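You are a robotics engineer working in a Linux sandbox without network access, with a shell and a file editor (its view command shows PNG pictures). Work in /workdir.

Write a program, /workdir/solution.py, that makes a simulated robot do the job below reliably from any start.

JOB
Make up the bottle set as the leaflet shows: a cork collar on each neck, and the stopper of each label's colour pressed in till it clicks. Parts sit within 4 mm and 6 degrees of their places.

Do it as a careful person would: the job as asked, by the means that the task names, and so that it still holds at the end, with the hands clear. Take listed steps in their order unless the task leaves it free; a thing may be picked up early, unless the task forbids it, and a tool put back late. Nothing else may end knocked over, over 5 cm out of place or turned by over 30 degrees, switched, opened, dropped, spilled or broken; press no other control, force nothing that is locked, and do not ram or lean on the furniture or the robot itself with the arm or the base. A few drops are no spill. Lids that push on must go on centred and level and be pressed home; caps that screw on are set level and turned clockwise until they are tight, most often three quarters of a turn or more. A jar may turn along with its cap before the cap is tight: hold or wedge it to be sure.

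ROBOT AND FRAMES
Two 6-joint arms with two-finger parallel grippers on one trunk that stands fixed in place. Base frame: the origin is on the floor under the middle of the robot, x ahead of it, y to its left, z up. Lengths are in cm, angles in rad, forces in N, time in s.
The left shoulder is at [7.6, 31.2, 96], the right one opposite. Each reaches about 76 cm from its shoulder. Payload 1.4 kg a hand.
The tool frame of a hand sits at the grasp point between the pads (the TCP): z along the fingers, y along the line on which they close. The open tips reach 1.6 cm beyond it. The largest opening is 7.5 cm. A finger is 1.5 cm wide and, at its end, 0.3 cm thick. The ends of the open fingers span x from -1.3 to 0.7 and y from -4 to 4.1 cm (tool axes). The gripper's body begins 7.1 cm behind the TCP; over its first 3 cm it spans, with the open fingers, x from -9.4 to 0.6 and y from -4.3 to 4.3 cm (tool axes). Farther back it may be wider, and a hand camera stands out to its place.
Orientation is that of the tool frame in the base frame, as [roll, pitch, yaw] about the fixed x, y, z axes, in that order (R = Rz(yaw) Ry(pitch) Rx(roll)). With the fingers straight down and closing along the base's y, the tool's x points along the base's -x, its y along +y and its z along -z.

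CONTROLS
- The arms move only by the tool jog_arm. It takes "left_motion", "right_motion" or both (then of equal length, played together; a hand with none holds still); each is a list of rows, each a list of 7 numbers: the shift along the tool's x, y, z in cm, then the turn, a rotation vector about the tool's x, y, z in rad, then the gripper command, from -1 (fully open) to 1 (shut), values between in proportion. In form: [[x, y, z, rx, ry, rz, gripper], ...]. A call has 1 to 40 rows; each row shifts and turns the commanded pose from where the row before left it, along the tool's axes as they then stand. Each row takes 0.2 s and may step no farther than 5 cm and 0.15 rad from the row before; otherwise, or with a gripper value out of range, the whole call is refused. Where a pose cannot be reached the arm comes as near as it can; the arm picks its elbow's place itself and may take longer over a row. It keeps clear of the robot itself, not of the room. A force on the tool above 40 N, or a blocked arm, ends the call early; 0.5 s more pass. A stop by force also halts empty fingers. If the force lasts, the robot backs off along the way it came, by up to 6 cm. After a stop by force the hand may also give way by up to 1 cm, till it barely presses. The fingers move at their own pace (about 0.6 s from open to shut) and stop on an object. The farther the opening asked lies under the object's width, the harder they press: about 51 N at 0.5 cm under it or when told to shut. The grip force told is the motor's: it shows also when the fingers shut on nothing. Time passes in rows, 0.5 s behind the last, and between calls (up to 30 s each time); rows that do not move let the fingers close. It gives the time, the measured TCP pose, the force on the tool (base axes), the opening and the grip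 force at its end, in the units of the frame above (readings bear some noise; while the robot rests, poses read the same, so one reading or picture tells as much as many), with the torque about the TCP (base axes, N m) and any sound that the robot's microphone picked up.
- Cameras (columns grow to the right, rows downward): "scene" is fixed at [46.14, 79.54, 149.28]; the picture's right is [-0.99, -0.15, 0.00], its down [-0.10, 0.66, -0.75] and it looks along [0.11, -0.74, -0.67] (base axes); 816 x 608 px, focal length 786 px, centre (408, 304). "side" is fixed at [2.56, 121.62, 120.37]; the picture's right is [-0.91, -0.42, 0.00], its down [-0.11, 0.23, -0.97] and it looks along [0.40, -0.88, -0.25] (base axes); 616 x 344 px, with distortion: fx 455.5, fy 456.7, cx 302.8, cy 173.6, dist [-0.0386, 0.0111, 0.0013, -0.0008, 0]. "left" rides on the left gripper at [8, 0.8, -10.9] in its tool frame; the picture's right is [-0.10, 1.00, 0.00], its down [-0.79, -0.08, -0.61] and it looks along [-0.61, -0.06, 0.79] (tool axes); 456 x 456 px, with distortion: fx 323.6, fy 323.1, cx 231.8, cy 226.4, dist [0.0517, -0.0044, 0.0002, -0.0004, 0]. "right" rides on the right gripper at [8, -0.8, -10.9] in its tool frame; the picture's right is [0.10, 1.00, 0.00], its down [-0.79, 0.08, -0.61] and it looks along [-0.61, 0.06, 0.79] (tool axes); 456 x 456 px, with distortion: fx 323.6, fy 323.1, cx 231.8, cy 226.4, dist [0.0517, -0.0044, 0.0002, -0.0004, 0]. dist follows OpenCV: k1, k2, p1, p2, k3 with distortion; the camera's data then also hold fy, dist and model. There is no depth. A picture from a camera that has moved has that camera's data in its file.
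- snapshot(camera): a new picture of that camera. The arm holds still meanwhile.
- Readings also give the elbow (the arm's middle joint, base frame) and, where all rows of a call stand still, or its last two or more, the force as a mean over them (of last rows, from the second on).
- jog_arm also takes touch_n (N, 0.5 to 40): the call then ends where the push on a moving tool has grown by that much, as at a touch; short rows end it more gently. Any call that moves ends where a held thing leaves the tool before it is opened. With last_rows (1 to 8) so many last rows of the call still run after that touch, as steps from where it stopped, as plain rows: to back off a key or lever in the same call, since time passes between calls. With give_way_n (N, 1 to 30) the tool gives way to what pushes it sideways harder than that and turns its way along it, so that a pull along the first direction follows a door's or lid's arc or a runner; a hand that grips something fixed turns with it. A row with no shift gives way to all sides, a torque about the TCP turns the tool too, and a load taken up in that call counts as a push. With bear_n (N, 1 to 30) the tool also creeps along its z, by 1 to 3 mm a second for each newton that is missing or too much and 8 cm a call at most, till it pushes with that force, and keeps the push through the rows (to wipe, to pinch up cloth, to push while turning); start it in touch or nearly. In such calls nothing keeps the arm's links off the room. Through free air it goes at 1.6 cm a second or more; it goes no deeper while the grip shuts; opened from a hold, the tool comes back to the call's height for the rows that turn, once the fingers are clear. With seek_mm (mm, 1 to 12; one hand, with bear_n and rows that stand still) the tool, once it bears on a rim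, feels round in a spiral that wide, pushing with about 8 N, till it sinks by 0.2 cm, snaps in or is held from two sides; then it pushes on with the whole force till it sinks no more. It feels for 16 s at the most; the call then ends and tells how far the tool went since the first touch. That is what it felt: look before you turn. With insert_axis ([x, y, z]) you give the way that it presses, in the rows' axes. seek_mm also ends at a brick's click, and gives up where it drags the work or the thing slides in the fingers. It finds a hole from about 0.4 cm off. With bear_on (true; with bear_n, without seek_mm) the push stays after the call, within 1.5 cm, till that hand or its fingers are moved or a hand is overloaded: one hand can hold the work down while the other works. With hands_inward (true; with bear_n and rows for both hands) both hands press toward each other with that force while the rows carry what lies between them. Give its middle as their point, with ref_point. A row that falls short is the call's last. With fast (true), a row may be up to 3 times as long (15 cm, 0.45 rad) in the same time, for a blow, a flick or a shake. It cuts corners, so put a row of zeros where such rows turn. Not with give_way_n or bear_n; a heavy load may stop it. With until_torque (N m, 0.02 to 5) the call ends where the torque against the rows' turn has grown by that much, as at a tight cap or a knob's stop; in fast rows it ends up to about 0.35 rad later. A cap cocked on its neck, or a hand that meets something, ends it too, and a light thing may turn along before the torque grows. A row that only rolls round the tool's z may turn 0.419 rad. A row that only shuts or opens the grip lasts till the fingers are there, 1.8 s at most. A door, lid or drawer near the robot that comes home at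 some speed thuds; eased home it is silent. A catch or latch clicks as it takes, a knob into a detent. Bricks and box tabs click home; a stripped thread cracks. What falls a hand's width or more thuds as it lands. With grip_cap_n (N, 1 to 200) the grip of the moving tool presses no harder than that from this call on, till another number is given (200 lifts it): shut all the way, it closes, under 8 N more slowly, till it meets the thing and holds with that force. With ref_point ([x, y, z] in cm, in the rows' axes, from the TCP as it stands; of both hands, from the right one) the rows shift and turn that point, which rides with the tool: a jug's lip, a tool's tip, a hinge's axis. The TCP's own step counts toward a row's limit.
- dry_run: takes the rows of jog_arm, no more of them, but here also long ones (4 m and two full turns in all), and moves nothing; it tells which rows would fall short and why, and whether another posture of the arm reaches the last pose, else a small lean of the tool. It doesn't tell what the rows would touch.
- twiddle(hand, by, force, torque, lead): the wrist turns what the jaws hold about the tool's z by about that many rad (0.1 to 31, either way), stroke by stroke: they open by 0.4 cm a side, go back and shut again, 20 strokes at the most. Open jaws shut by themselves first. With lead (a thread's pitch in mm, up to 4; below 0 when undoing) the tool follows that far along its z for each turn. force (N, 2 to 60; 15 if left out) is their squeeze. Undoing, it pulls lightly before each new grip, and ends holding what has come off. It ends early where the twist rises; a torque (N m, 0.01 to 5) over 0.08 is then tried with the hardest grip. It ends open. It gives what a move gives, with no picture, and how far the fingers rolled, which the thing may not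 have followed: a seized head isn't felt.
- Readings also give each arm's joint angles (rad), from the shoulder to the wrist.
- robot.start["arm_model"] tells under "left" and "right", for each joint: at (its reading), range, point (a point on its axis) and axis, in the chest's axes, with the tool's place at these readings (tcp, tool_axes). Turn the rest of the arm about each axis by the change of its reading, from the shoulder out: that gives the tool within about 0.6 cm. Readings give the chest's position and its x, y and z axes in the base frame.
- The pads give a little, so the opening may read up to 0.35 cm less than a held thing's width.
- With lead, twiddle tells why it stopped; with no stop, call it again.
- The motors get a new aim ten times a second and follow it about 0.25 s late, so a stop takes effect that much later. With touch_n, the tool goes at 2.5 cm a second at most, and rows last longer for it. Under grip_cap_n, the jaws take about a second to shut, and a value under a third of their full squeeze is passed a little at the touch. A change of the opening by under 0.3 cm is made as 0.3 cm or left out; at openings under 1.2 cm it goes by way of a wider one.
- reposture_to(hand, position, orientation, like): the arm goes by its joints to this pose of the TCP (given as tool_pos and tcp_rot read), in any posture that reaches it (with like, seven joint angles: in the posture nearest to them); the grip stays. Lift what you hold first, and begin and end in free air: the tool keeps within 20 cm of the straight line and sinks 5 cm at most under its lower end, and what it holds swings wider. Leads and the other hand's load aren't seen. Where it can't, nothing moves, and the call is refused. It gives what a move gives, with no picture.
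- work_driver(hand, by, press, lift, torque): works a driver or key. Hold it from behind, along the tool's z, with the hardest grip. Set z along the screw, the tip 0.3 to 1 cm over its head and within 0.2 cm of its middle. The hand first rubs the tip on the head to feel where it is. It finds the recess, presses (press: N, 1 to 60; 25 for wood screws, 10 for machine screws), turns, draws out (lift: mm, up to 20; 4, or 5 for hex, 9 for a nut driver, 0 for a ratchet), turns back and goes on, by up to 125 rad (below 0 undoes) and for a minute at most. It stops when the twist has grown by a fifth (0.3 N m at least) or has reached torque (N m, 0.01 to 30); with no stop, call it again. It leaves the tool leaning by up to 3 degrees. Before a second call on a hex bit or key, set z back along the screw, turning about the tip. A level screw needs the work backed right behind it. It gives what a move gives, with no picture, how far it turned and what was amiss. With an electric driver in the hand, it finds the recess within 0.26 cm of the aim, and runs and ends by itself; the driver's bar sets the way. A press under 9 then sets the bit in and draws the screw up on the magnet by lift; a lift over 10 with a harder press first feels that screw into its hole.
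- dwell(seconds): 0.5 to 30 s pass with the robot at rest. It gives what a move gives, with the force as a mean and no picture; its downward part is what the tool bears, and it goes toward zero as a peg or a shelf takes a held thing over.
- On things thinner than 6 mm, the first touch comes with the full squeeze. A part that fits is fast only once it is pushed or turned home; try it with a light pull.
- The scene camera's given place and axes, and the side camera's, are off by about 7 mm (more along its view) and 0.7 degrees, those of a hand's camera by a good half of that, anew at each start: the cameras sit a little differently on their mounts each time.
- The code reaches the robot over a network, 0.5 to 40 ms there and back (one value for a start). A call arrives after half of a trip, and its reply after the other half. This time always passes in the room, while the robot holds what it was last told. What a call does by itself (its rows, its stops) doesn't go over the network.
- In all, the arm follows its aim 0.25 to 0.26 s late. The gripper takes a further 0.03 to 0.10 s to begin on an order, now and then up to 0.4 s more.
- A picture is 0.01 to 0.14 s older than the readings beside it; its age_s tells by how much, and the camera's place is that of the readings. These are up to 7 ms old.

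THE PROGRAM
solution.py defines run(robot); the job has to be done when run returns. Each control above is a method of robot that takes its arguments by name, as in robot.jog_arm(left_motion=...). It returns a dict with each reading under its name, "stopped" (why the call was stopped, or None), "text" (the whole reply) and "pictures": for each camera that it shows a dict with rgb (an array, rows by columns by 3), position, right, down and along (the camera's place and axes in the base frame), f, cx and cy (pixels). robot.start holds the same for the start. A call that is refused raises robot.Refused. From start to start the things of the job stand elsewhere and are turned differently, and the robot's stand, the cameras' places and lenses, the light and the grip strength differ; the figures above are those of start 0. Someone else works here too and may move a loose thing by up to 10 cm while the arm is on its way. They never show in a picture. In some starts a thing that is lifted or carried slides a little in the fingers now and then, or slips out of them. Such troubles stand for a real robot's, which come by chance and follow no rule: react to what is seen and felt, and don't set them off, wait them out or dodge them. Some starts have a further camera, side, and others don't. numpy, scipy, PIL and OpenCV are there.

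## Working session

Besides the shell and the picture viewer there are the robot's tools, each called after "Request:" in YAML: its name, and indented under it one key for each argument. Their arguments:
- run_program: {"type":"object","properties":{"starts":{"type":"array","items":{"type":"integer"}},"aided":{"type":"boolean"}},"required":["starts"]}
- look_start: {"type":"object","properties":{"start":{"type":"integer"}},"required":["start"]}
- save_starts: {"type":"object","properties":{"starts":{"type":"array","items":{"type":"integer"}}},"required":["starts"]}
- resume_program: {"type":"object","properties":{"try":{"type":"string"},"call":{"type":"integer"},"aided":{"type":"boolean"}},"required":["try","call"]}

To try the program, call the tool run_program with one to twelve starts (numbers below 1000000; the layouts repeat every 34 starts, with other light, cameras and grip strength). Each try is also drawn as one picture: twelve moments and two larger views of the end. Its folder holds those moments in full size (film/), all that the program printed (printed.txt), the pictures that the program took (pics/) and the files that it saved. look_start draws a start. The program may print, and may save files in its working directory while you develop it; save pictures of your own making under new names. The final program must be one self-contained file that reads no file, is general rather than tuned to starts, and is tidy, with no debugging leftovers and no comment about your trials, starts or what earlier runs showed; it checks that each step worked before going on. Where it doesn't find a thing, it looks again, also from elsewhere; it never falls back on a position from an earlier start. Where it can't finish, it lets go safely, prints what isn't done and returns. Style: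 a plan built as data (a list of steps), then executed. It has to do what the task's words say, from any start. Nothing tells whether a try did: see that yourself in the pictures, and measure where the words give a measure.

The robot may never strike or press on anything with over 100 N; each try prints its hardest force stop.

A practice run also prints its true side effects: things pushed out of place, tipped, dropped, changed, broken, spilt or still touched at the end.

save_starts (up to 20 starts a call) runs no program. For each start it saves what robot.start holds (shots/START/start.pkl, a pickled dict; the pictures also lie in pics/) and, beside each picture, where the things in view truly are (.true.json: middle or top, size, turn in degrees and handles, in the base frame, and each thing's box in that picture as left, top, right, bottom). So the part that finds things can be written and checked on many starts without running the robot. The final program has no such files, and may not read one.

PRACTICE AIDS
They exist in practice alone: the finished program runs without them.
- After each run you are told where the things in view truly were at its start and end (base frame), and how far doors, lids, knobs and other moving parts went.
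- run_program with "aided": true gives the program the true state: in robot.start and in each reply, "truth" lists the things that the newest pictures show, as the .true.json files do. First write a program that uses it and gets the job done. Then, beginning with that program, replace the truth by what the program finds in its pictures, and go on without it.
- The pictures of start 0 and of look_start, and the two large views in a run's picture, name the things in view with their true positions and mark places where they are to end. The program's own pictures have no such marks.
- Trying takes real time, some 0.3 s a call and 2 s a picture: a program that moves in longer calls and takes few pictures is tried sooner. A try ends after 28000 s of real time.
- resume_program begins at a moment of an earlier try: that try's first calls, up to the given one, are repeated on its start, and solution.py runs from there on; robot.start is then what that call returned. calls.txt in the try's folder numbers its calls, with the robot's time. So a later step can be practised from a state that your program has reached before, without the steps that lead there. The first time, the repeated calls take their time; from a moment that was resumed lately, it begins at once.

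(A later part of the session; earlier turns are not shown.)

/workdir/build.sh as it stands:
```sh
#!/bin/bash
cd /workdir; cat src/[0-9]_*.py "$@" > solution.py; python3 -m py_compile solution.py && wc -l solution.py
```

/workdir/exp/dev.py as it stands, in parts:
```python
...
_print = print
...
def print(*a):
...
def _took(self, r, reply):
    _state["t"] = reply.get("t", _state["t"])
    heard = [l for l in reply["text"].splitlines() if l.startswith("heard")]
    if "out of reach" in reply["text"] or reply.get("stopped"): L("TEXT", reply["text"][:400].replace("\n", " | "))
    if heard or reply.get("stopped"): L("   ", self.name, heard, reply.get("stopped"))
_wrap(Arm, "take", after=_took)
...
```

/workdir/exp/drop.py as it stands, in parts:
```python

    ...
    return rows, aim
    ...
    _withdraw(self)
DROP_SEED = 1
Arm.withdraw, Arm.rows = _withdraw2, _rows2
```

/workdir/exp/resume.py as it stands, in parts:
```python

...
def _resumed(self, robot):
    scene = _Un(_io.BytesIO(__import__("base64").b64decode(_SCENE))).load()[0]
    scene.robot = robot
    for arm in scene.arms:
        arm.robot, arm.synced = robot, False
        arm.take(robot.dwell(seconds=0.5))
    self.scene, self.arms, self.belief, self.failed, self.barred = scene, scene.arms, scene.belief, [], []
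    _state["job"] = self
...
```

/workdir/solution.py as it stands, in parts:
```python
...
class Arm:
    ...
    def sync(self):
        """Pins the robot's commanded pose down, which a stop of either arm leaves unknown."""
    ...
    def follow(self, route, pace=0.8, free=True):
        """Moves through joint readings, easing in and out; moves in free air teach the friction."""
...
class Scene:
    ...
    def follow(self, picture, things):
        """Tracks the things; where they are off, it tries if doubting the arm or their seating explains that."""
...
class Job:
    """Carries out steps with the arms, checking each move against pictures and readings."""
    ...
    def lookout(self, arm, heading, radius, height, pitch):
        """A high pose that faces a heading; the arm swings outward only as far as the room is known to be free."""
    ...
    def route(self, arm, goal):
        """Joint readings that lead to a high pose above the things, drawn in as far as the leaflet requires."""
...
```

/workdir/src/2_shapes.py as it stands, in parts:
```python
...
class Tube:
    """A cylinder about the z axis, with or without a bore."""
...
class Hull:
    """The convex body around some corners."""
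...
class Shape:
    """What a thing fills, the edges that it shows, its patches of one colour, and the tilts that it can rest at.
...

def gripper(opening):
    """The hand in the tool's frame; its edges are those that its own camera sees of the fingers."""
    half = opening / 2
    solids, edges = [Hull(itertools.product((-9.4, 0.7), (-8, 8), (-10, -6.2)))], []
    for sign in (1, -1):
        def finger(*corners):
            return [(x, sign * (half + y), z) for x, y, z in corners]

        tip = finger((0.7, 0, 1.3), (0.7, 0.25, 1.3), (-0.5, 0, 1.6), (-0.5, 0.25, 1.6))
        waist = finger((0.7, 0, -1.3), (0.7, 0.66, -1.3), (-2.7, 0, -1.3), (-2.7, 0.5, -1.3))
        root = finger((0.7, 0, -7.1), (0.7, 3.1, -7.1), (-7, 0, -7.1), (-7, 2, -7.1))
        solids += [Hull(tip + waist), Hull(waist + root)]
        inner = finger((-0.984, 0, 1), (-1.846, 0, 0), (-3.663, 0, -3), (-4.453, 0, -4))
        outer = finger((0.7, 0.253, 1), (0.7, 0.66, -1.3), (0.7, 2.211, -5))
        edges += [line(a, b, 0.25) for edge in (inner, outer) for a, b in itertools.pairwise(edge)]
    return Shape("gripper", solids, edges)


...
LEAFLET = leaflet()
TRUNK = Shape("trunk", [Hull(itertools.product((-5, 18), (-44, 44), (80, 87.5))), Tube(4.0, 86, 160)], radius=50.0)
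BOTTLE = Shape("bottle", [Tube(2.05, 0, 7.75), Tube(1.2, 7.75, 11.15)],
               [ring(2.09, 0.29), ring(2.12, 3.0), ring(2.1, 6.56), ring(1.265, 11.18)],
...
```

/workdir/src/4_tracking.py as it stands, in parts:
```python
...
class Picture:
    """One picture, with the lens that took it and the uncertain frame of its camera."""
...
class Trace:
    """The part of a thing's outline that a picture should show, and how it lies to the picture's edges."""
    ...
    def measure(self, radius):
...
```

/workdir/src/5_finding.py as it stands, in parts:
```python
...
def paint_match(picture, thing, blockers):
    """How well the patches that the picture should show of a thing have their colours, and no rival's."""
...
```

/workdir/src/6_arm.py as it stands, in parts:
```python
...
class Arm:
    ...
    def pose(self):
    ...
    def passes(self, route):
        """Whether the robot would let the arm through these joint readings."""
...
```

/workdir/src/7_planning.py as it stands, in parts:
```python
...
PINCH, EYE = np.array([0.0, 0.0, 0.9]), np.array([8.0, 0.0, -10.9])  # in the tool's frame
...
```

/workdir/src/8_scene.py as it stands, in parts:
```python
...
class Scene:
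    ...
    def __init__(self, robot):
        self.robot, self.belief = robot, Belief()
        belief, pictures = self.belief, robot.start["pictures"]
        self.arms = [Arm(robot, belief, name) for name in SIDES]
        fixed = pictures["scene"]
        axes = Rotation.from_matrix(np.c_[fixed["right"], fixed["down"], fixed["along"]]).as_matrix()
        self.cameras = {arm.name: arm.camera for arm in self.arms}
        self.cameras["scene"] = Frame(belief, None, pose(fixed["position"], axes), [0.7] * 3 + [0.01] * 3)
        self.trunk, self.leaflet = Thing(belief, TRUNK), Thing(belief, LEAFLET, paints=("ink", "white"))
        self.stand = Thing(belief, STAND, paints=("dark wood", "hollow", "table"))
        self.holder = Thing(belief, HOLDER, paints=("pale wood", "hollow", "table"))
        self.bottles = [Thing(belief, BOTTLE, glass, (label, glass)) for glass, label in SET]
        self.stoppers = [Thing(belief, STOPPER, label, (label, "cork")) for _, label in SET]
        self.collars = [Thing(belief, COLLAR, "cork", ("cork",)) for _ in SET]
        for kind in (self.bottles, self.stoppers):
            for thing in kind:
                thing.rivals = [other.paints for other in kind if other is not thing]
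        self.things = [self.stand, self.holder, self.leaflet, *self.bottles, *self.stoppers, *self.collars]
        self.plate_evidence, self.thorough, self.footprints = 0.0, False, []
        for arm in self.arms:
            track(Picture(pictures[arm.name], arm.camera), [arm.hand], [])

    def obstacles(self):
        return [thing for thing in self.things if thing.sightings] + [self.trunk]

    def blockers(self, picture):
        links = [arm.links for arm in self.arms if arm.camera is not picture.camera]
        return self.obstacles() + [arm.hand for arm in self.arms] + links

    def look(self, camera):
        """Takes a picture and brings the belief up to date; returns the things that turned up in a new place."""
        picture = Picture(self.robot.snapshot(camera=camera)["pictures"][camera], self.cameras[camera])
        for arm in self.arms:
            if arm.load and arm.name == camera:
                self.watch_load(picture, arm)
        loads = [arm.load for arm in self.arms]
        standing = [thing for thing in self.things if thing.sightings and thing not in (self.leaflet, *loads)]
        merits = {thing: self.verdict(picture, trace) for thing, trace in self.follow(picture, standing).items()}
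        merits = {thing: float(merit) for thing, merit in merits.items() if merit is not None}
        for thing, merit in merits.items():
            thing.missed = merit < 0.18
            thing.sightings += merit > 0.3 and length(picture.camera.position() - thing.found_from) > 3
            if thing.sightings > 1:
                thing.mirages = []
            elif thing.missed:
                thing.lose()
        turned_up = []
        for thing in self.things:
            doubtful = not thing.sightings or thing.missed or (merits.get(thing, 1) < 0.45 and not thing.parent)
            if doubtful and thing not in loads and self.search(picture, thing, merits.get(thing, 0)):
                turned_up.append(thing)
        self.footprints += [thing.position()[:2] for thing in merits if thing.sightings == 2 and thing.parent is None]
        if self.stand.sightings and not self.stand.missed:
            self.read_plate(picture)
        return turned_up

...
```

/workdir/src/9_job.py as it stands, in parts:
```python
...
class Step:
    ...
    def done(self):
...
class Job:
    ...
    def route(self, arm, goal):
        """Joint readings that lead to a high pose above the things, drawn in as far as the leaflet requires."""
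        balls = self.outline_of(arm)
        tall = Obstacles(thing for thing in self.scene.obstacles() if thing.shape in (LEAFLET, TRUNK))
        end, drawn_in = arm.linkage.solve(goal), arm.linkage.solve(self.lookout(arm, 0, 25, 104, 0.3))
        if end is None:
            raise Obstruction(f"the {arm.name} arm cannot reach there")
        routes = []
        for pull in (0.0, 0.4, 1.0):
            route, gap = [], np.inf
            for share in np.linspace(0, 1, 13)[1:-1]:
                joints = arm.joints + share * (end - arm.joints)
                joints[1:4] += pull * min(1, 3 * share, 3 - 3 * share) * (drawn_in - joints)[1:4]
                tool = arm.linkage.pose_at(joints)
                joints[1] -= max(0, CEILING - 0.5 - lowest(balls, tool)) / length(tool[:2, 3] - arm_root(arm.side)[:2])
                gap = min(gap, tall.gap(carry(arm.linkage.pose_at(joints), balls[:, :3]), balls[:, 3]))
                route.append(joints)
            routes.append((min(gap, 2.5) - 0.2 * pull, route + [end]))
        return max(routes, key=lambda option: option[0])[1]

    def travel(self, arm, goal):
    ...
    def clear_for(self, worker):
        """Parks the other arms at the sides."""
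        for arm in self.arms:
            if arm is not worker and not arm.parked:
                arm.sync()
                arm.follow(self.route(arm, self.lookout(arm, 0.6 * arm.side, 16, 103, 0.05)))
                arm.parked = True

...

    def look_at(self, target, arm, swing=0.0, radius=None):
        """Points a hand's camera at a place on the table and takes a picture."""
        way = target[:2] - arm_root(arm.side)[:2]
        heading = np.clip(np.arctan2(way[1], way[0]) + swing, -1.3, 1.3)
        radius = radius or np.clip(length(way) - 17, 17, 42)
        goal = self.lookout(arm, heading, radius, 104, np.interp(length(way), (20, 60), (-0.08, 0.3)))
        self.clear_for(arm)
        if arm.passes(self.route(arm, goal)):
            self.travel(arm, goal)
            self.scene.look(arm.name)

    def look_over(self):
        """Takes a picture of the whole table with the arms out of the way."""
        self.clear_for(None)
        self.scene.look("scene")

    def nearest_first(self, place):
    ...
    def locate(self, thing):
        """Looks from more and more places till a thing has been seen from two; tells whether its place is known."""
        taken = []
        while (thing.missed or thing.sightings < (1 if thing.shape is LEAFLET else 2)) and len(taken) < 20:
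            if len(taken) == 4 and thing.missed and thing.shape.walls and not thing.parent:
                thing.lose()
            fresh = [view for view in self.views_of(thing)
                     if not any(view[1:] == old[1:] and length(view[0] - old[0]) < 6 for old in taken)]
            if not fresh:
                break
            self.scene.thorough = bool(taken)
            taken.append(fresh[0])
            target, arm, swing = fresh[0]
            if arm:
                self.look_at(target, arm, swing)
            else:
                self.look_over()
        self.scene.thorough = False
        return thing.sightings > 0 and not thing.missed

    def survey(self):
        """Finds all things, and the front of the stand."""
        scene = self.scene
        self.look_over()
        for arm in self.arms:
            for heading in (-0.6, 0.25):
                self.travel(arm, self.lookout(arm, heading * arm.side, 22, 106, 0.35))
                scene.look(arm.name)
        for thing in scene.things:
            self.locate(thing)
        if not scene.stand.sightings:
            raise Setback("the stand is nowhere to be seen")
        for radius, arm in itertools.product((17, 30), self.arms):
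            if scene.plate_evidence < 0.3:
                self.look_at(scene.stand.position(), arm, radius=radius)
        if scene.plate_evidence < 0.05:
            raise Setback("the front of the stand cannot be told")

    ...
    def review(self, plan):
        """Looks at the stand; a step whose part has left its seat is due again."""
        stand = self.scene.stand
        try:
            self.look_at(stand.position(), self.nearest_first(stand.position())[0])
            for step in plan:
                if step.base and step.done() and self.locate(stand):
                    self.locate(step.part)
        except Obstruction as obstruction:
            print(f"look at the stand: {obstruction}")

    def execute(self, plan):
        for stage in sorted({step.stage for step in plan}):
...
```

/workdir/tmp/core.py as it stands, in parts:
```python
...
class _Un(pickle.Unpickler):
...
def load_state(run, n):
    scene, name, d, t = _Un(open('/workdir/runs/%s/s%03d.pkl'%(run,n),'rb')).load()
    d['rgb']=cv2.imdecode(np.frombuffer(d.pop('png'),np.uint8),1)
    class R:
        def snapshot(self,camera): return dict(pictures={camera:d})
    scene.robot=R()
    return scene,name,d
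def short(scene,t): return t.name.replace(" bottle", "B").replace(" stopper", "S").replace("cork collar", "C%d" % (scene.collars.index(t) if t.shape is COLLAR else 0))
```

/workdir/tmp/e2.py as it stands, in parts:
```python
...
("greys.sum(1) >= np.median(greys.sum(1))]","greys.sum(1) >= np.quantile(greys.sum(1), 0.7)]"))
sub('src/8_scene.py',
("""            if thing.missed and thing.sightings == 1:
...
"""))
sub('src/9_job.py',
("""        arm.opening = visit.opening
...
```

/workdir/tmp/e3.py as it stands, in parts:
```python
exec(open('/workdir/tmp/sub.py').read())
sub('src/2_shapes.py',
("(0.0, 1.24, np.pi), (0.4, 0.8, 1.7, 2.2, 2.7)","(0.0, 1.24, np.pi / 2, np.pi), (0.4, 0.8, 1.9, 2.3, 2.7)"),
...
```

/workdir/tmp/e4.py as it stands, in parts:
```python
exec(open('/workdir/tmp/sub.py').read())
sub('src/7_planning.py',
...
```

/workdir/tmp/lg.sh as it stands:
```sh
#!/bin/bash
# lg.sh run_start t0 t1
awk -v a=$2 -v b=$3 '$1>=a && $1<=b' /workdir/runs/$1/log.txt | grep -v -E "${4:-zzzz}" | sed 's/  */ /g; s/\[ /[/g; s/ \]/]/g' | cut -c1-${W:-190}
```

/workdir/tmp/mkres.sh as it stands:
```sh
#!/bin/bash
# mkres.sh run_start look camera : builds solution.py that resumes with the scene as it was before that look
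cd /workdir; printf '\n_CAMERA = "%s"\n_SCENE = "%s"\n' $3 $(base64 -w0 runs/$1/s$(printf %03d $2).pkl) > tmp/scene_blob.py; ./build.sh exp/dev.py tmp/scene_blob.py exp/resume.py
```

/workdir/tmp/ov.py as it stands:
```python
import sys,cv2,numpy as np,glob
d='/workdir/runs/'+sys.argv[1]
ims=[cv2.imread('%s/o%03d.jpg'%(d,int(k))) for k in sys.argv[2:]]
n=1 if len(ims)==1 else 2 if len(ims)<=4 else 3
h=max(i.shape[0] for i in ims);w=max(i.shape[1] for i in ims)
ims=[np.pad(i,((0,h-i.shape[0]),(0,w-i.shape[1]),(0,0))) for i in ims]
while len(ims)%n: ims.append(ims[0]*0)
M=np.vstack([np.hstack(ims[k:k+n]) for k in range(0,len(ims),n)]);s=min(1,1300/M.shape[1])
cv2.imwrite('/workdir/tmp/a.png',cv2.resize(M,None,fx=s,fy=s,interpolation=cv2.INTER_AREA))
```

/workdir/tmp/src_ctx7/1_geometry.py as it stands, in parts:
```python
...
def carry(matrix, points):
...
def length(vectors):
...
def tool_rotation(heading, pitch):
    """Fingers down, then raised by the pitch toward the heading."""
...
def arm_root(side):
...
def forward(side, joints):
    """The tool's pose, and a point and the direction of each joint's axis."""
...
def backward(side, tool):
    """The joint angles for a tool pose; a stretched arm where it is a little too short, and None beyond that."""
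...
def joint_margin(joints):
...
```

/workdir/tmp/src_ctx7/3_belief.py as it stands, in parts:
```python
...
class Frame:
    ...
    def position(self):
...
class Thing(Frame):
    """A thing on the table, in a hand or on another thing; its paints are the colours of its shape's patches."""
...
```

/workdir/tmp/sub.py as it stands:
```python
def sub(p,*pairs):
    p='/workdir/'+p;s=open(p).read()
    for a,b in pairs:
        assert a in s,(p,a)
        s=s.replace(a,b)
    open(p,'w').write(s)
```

Request:
resume_program:
  try: "025_start92"
  call: 351
  aided: true

```text
start 92: the program ran to its end; ended at 769 s after 169 calls; force stops 0; side effects: none; picture: runs/026_start92/film.png
truly, at the start (base frame, cm): bottle stand middle [43.1, 22.6, 75.5], turned -92.0 degrees; green trial bottle middle [27.8, 26.4, 79.6], turned 50.0 degrees; cork neck collar middle [28.0, -13.6, 74.6], turned 30.0 degrees; brown trial bottle middle [59.3, 16.9, 79.6], turned -82.0 degrees; cork neck collar middle [45.9, -16.7, 74.6], turned 110.0 degrees; blue trial bottle middle [53.8, 23.7, 79.6], turned 154.0 degrees; cork neck collar middle [29.2, 4.5, 74.6], turned 2.0 degrees; clear trial bottle middle [39.1, 44.4, 79.6], turned -132.0 degrees; cork neck collar middle [58.1, 3.1, 74.6], turned -163.0 degrees; red trial stopper middle [38.3, -30.6, 75.7], turned 119.0 degrees; black trial stopper middle [29.5, -21.5, 75.7], turned -171.0 degrees; white trial stopper middle [53.0, -14.4, 75.7], turned -16.0 degrees; yellow trial stopper middle [50.4, 2.9, 75.7], turned 0.0 degrees; stopper holder middle [40.0, -3.5, 75.2], turned -90.0 degrees
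truly, at the end (base frame, cm): bottle stand middle [43.1, 22.6, 75.5], turned -92.0 degrees; green trial bottle middle [43.6, 34.0, 80.4], turned 68.0 degrees; cork neck collar middle [42.9, 18.7, 83.2], turned 88.0 degrees; brown trial bottle middle [43.2, 26.4, 80.4], turned -75.0 degrees; cork neck collar middle [42.6, 11.2, 83.2], turned 137.0 degrees; blue trial bottle middle [42.9, 18.8, 80.4], turned 162.0 degrees; cork neck collar middle [43.7, 33.9, 83.2], turned 71.0 degrees; clear trial bottle middle [42.6, 11.2, 80.4], turned 173.0 degrees; cork neck collar middle [43.3, 26.4, 83.2], turned -166.0 degrees; red trial stopper middle [43.6, 34.0, 85.8], turned -164.0 degrees; black trial stopper middle [43.2, 26.4, 85.8], turned -114.0 degrees; white trial stopper middle [42.9, 18.8, 85.8], turned 22.0 degrees; yellow trial stopper middle [42.6, 11.2, 85.8], turned -44.0 degrees
end t=769 looks=33 cpu=44
```

```bash
cd /workdir; ./build.sh exp/dev.py; W=170 tmp/lg.sh 026_start92 500 600 'glide|miss|set_op|lean_to|hold' | cut -c1-170 | head -24; echo; W=170 tmp/lg.sh 025_start86 60 125 'glide|miss|set_op|lean_to|hold|SURV' | cut -c1-170 | head -14;  python3 tmp/ov.py 025_start86 $(W=170 tmp/lg.sh 025_start86 72 101 | grep ' look ' | awk '{print $3}' | head -2)
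```

```text
2137 solution.py
 524.7 VISIT press the yellow stopper into the clear bottle left take pitch 140 cost 0.8 drop 0.0 open 5.3 ahead 0.3 lean -0 at [54.29 8.14 77.4] q [0.13 1.15 1.24 0.6 0.
 529.2 look 2 left blueB:0.76 clearB:0.70 yellowS:0.55 C1:0.77 C3:0.81 
 535.0 look 3 left yellowS:0.59 
 544.5 look 4 left yellowS:0.77 stand:0.70 brownB:0.74 blueB:0.76 clearB:0.73 C0:0.74 C1:0.75 C3:0.85 
 544.5 VISIT press the yellow stopper into the clear bottle left held pitch 141 cost 0.4 drop 0.0 open 5.3 ahead 0.1 lean 0 at [32. 11.66 76.19] q [0.47 0.38 2.41 -0.02 0
 578.2 VISIT press the yellow stopper into the clear bottle left take pitch 48 cost 0.7 drop 0.0 open 5.3 ahead -0.0 lean 0 at [32.18 12.58 74.82] q [0.86 0.9 1.56 0.98 1
 586.7 look 10 left yellowS:0.53 
 594.2 VISIT press the yellow stopper into the clear bottle left held pitch 46 cost 0.2 drop 0.0 open 5.3 ahead 0.0 lean -1 at [42.54 11.37 84.13] q [0.48 0.11 2.32 -0.12

 64.9 VISIT stand the clear bottle in its hole left take pitch -15 cost 0.5 drop 0.0 open 6.4 ahead -0.0 lean 0 at [21.26 31.88 74.] q [0.06 0.24 2.44 0.68 1.65 -0.33] cp
 75.0 look 10 left stand:0.89 greenB:0.91 blueB:0.78 clearB:0.35 
 78.2 look 11 left clearB:0.38! 
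 78.2 PRINT stand the clear bottle in its hole: the clear bottle is not to be seen
 90.8 VISIT stand the clear bottle in its hole left take pitch -15 cost 0.6 drop 0.0 open 6.4 ahead -0.0 lean 0 at [21.25 31.89 74.] q [0.06 0.24 2.44 0.69 1.65 -0.34] cp
 97.0 look 13 left stand:0.89 greenB:0.90 blueB:0.80 clearB:0.37 
 100.1 DOUBT 1 [0.05 0.22 2.43 0.71 1.65 -0.34]
 100.1 look 14 left clearB:0.48! 
 100.1 PRINT stand the clear bottle in its hole: the clear bottle is not to be seen
 112.5 VISIT stand the clear bottle in its hole left take pitch -20 cost 3.4 drop 0.0 open 6.4 ahead -0.0 lean 0 at [21.23 31.88 74.] q [-0.07 0.35 2.34 0.77 1.6 -0.12] c
 121.6 look 16 left stand:0.85 greenB:0.86 clearB:0.46 
 124.6 look 17 left clearB:0.53 
```

View /workdir/tmp/a.png

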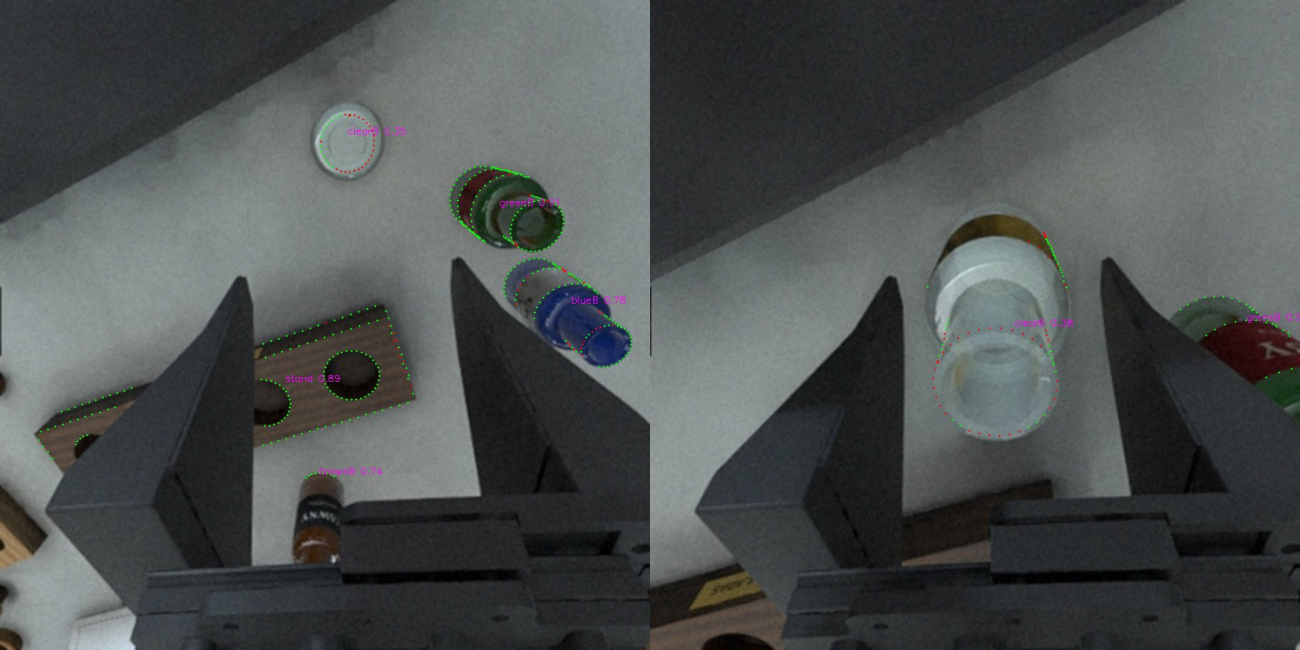

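```bash
cd /workdir; export OMP_NUM_THREADS=1 OPENBLAS_NUM_THREADS=1; cat > tmp/t38.py <<'EOF'
exec(open('/workdir/tmp/core.py').read())
for n in (11,14):
  for tight in (0,1):
    scene,name,d=load_state('025_start86',n); b=scene.bottles[3]
    if tight: scene.trunk.shape=Shape("trunk", [Hull(itertools.product((-5, 17), (-43, 43), (80, 86.3))), Tube(4.0, 86, 160)], radius=50.0)
    scene.look(name); pic=Picture(d,scene.cameras[name]); tr=Trace(pic,b,scene.blockers(pic)); tr.measure(2)
    print(n,tight,'share %.2f support %.2f'%(tr.share,tr.support),b.missed,'paint %.2f'%paint_match(pic,b,scene.blockers(pic)),pic.camera.position(),tr.end_on)
EOF
python3 tmp/t38.py; W=330 tmp/lg.sh 025_start89 640 672 'set_op|lean_to|hold' | sed 's/left_tool_pos.*left_elbow//' | cut -c1-200 | head -12; grep -o "fell short.*" runs/025_start89/log.txt | head -2; grep -B3 -A1 -E "^[0-9]+ 65[12]\." runs/025_start89/calls.txt | cut -c1-150
```

```text
11 0 share 0.60 support 0.38 True paint 0.24 [16.842 33.972 93.383] False
11 1 share 1.00 support 0.56 False paint 0.58 [16.824 33.956 93.358] False
14 0 share 0.62 support 0.35 True paint 0.29 [16.96  33.825 93.297] False
14 1 share 1.00 support 0.53 False paint 0.58 [16.969 33.813 93.276] False
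 651.7 TEXT t: 651.7 | : [0.4, 27.8, 121.2] | r
 651.7 PRINT press the black stopper into the brown bottle: the right arm stopped: it fell short
 656.5 VISIT press the black stopper into the brown bottle left take pitch 25 cost 0.0 drop 0.0 open 5.3 ahead -0.0 lean 0 at [39.42 -15.24 74.] q [0.94 1.09 1. 0.6 1.61 0.03] cpu 103
 664.6 glide err [-0.8 0.4 -0.98] 1.9deg F [-5.7 8.1 1.1]
 666.0 glide err [-0.17 0.02 -0.13] 0.5deg F [-2. 1.8 -1.9]
 669.9 glide err [0.22 -0.09 0.17] 0.4deg F [3.5 -2.4 0.2]
 669.9 VISIT press the black stopper into the brown bottle left held pitch 25 cost 0.2 drop 0.0 open 5.3 ahead -0.1 lean 0 at [54.47 10.75 84.12] q [0.38 0.77 1.18 0.73 1.54 -0.12] cpu 104
fell short
448 645.1 s jog_arm
449 645.1 s snapshot
450 649.5 s reposture_to
451 651.7 s jog_arm
452 652.9 s jog_arm
453 654.0 s jog_arm
```

```bash
cd /workdir; export OMP_NUM_THREADS=1 OPENBLAS_NUM_THREADS=1; cat > tmp/e5.py <<'EOF'
exec(open('/workdir/tmp/sub.py').read())
sub('src/2_shapes.py',
("""TRUNK = Shape("trunk", [Hull(itertools.product((-5, 18), (-44, 44), (80, 87.5))), Tube(4.0, 86, 160)], radius=50.0)
""","""TRUNK, KEEP_OUT = trunk(0.0), trunk(1.1)
"""),
("""def gripper(opening):
""","""def trunk(margin):
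    \"\"\"The robot's mast, and the platform that bears the arms.\"\"\"
    platform = Hull(itertools.product((-5, 17 + margin), (-43 - margin, 43 + margin), (80, 86.3 + margin)))
    return Shape("trunk", [platform, Tube(3 + margin, 86, 160)], radius=50.0)


def gripper(opening):
"""))
sub('src/8_scene.py',
("""        self.trunk, self.leaflet = Thing(belief, TRUNK), Thing(belief, LEAFLET, paints=("ink", "white"))
""","""        self.trunk, self.keep_out = Thing(belief, TRUNK), Thing(belief, KEEP_OUT)
        self.leaflet = Thing(belief, LEAFLET, paints=("ink", "white"))
"""),
("""    def obstacles(self):
        return [thing for thing in self.things if thing.sightings] + [self.trunk]
""","""    def known(self):
        return [thing for thing in self.things if thing.sightings]

    def obstacles(self):
        return self.known() + [self.keep_out]
"""),
("return self.obstacles() + [arm.hand for arm in self.arms] + links","return self.known() + [self.trunk] + [arm.hand for arm in self.arms] + links"),
("standing = [thing for thing in self.things if thing.sightings and thing not in (self.leaflet, *loads)]","standing = [thing for thing in self.known() if thing not in (self.leaflet, *loads)]"))
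sub('src/9_job.py',("(LEAFLET, TRUNK)","(LEAFLET, KEEP_OUT)"))
sub('tmp/core.py',("    scene.robot=R()\n","    scene.robot=R()\n    if not hasattr(scene,'keep_out'): scene.keep_out=Thing(scene.belief,KEEP_OUT)\n"))
EOF
python3 tmp/e5.py; ./build.sh exp/dev.py; W=120 tmp/lg.sh 025_start89 619 650 'set_op|lean_to|hold |glide'; python3 - <<'EOF'
import pickle,numpy as np
np.set_printoptions(precision=2,suppress=True,linewidth=200)
for r in pickle.load(open('/workdir/runs/025_start89/rec.pkl','rb')):
    if 636<r['t']<654.5: print(r['t'],r['arm'],r['tag'],r['q'],r['pose'][:3,3])
EOF
```

```text
2147 solution.py
 630.7 look 86 right stand:0.92 holder:0.91 brownB:0.73 blueB:0.82 whiteS:0.71 yellowS:0.69 C3:0.69 
 639.9 look 87 scene stand:0.96 holder:0.94 greenB:0.75 brownB:0.78 blueB:0.83 clearB:0.67 redS:0.81 whiteS:0.70 yellowS
 645.1 look 88 right stand:0.90 holder:0.91 blackS:0.71 whiteS:0.69 yellowS:0.75 
636.5 right sync [ 0.59 -0.16  1.72  1.52  1.57 -0.05] [ 21.59 -19.32 104.  ]
639.9 right None [-0.54 -0.27  1.85  1.52  1.6   0.01] [ 19.43 -38.99 103.02]
642.1 right sync [-0.54 -0.27  1.85  1.52  1.6   0.01] [ 19.4  -39.02 103.02]
645.1 right None [ 0.41 -0.14  1.7   1.51  1.57 -0.05] [ 23.98 -22.17 104.07]
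649.5 right sync [ 0.42 -0.14  1.7   1.51  1.57 -0.05] [ 24.   -22.12 104.08]
651.7 right None [-0.28 -0.23  1.81  1.52  1.59 -0.01] [ 22.13 -35.32 103.41]
652.9 left set_opening [-0.38 -0.31  1.87  1.51  1.59  0.19] [ 20.93  35.11 103.01]
654.0 right set_opening [-0.28 -0.24  1.81  1.52  1.59 -0.01] [ 21.94 -35.36 103.47]
```

```bash
cd /workdir; grep -l "fell short" runs/0[12]*/log.txt; python3 - <<'EOF'
exec(open('/workdir/tmp/sub.py').read())
sub('exp/dev.py',("""reply["text"][:400].replace("\\n", " | ")""","""" | ".join(l for l in reply["text"].splitlines() if not l.startswith(("left_", "right_", "chest")))[:600]"""))
sub('exp/resume.py',("    scene.robot = robot\n","    scene.robot = robot\n    if not hasattr(scene, 'keep_out'): scene.keep_out = Thing(scene.belief, KEEP_OUT)\n"))
EOF
tmp/mkres.sh 025_start89 88 right; cat >> solution.py <<'EOF'

def run(robot):
    job = Job(robot)
    arm = job.arms[1]
    job.scene.look("right")
    for k in range(6):
        for name, goal in (("park", job.lookout(arm, 0.6 * arm.side, 16, 103, 0.05)), ("look", job.lookout(arm, 0.41, 19.6, 104, 0.03))):
            try:
                arm.sync(); arm.follow(job.route(arm, goal))
            except Setback as s:
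                _print(k, name, s, arm.reply["text"][-330:])
EOF
```

```text
runs/014_start4/log.txt
runs/020_start23/log.txt
runs/022_start31/log.txt
runs/025_start89/log.txt
2165 solution.py
```

Request:
resume_program:
  try: "025_start89"
  call: 448
  aided: true

```text
start 89: the program ran to its end; ended at 695 s after 27 calls; force stops 0; side effects: none; picture: runs/027_start89/film.png
truly, at the start (base frame, cm): bottle stand middle [50.6, 10.8, 75.5], turned -177.0 degrees; green trial bottle middle [44.8, 32.7, 79.6], turned -138.0 degrees; cork neck collar middle [40.0, -7.7, 74.6], turned 48.0 degrees; brown trial bottle middle [62.3, 22.5, 79.6], turned -70.0 degrees; cork neck collar middle [53.1, -43.0, 74.6], turned 158.0 degrees; blue trial bottle middle [55.6, -9.0, 79.6], turned 45.0 degrees; cork neck collar middle [64.9, -6.0, 74.6], turned -105.0 degrees; clear trial bottle middle [36.0, 26.9, 79.6], turned -56.0 degrees; cork neck collar middle [50.4, -35.5, 74.6], turned 17.0 degrees; red trial stopper middle [47.5, -16.1, 75.7], turned -94.0 degrees; black trial stopper middle [39.6, -15.2, 75.7], turned 36.0 degrees; white trial stopper middle [37.9, -37.7, 75.7], turned 26.0 degrees; yellow trial stopper middle [55.1, -0.5, 75.7], turned 62.0 degrees; stopper holder middle [50.0, -28.5, 75.2], turned -90.0 degrees
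truly, at the end (base frame, cm): bottle stand middle [50.6, 10.8, 75.5], turned -177.0 degrees; green trial bottle middle [61.9, 11.5, 80.4], turned -155.0 degrees; cork neck collar middle [54.5, 10.9, 83.2], turned 81.0 degrees; brown trial bottle middle [54.5, 11.0, 80.4], turned -77.0 degrees; cork neck collar middle [39.2, 10.3, 83.2], turned -129.0 degrees; blue trial bottle middle [46.8, 10.6, 80.4], turned 67.0 degrees; cork neck collar middle [62.0, 11.6, 83.2], turned -104.0 degrees; clear trial bottle middle [39.2, 10.1, 80.4], turned -72.0 degrees; cork neck collar middle [46.9, 10.7, 83.2], turned -1.0 degrees; red trial stopper middle [61.9, 11.5, 85.8], turned -65.0 degrees; black trial stopper middle [39.5, -15.0, 75.7], turned 33.0 degrees; white trial stopper middle [37.9, -37.7, 75.7], turned 26.0 degrees; yellow trial stopper middle [55.1, -0.5, 75.7], turned 62.0 degrees; stopper holder middle [50.0, -28.5, 75.2], turned -90.0 degrees
0 park the right arm stopped: it fell short .0, -28.8, 121.69]
right hand out of reach, approached as far as the arm can: row 8 (row 8: joint 4 at its end (1 is at the shoulder); short by 1.0 cm and 0.052 rad)
right joints allow a turn about the tool's z of: [0.698, -0.524]
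chest position: [-0.0, -0.01, 96.0]
chest axes: [[1.0, 0.0, 0.0], [0.0, 1.0, 0.0], [0.0, 0.0, 1.0]]
```

```bash
cd /workdir; export OMP_NUM_THREADS=1 OPENBLAS_NUM_THREADS=1; cat > tmp/e6.py <<'EOF'
exec(open('/workdir/tmp/sub.py').read())
sub('src/9_job.py',
("self.lookout(arm, 0.6 * arm.side, 16, 103, 0.05)","self.lookout(arm, 0.6 * arm.side, 18, 103, 0.17)"),
("""    def look_at(self, target, arm, swing=0.0, radius=None):
        \"\"\"Points a hand's camera at a place on the table and takes a picture.\"\"\"
        way = target[:2] - arm_root(arm.side)[:2]
        heading = np.clip(np.arctan2(way[1], way[0]) + swing, -1.3, 1.3)
        radius = radius or np.clip(length(way) - 17, 17, 42)
        goal = self.lookout(arm, heading, radius, 104, np.interp(length(way), (20, 60), (-0.08, 0.3)))
        self.clear_for(arm)
        if arm.passes(self.route(arm, goal)):
            self.travel(arm, goal)
            self.scene.look(arm.name)

    def look_over(self):
        \"\"\"Takes a picture of the whole table with the arms out of the way.\"\"\"
        self.clear_for(None)
        self.scene.look("scene")
""","""    def look_from(self, arm=None, goal=None):
        \"\"\"Takes a picture with a hand's camera from a pose, or else of the whole table with the arms out of the way.\"\"\"
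        try:
            self.clear_for(arm)
            if arm and not arm.passes(self.route(arm, goal)):
                return
            if arm:
                self.travel(arm, goal)
        except Obstruction as obstruction:
            print(f"on the way to a look: {obstruction}")
        self.scene.look(arm.name if arm else "scene")

    def look_at(self, target, arm, swing=0.0, radius=None):
        \"\"\"Points a hand's camera at a place on the table and takes a picture.\"\"\"
        way = target[:2] - arm_root(arm.side)[:2]
        heading = np.clip(np.arctan2(way[1], way[0]) + swing, -1.3, 1.3)
        radius = radius or np.clip(length(way) - 17, 18, 42)
        self.look_from(arm, self.lookout(arm, heading, radius, 104, np.interp(length(way), (40, 60), (0.18, 0.3))))
"""),
("""            else:
                self.look_over()
""","""            else:
                self.look_from()
"""),
("""        self.look_over()
        for arm in self.arms:
            for heading in (-0.6, 0.25):
                self.travel(arm, self.lookout(arm, heading * arm.side, 22, 106, 0.35))
                scene.look(arm.name)
""","""        self.look_from()
        for arm, heading in itertools.product(self.arms, (-0.6, 0.25)):
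            self.look_from(arm, self.lookout(arm, heading * arm.side, 22, 106, 0.35))
"""),
("itertools.product((17, 30), self.arms)","itertools.product((18, 30), self.arms)"),
("""        try:
            self.look_at(stand.position(), self.nearest_first(stand.position())[0])
            for step in plan:
                if step.base and step.done() and self.locate(stand):
                    self.locate(step.part)
        except Obstruction as obstruction:
            print(f"look at the stand: {obstruction}")
""","""        self.look_at(stand.position(), self.nearest_first(stand.position())[0])
        for step in plan:
            if step.base and step.done() and self.locate(stand):
                self.locate(step.part)
"""))
EOF
python3 tmp/e6.py; ./build.sh exp/dev.py; cd tmp; cat > t39.py <<'EOF'
exec(open('/workdir/tmp/core.py').read())
for r,h,p in ((16,103,.05),(18,103,.17),(22,106,.35),(25,104,.3),(17,104,-.08),(19.6,104,.08),(18,104,.18),(23,104,.18),(30,104,.18),(33,104,.24),(42,104,.3),(18,104,.3)):
    t=pose(arm_root(1)*(1,1,0)+(r,0,h),tool_rotation(0,p)); q=backward(1,t); P=forward(1,q)[1]
    print(r,h,p,q[1:4],'margin %.2f'%joint_margin(q),'elbow',P[2]-arm_root(1),'cam',carry(t,EYE)-arm_root(1))
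EOF
python3 t39.py
```

```text
2145 solution.py
16 103 0.05 [-0.282  1.858  1.515] margin 0.02 elbow [-5.34   0.    29.359] cam [ 7.465  0.    21.487]
18 103 0.17 [-0.314  1.872  1.414] margin 0.12 elbow [-6.149  0.    29.111] cam [ 8.271  0.    20.389]
22 106 0.35 [-0.297  1.75   1.339] margin 0.20 elbow [-5.731  0.    29.243] cam [10.747  0.    21.496]
25 104 0.3 [-0.165  1.727  1.28 ] margin 0.26 elbow [-2.344  0.    30.04 ] cam [14.136  0.    20.049]
17 104 -0.08 [-0.126  1.721  1.627] margin -0.09 elbow [-1.33   0.    30.189] cam [ 9.897  0.    23.504]
19.6 104 0.08 [-0.166  1.726  1.502] margin 0.03 elbow [-2.367  0.    30.036] cam [10.755  0.    22.226]
18 104 0.18 [-0.312  1.829  1.445] margin 0.09 elbow [-6.115  0.    29.122] cam [ 8.178  0.    21.292]
23 104 0.18 [-0.13   1.69   1.401] margin 0.13 elbow [-1.41   0.    30.179] cam [13.178  0.    21.292]
30 104 0.18 [0.137 1.423 1.402] margin 0.13 elbow [ 5.596  0.    30.154] cam [20.178  0.    21.292]
33 104 0.24 [0.198 1.352 1.351] margin 0.18 elbow [ 7.19   0.    29.885] cam [22.638  0.    20.686]
42 104 0.3 [0.552 0.86  1.429] margin 0.11 elbow [15.853  0.    26.474] cam [31.136  0.    20.049]
18 104 0.3 [-0.42   1.902  1.36 ] margin 0.18 elbow [-8.768  0.    28.104] cam [ 7.136  0.    20.049]
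```

```bash
cd /workdir; sed -i 's/^DROP_SEED = 1/DROP_SEED = 2/' exp/drop.py; ./build.sh exp/dev.py exp/drop.py; awk 'length>120 {print FILENAME":"FNR": "length}' src/*.py
```

```text
2171 solution.py
```

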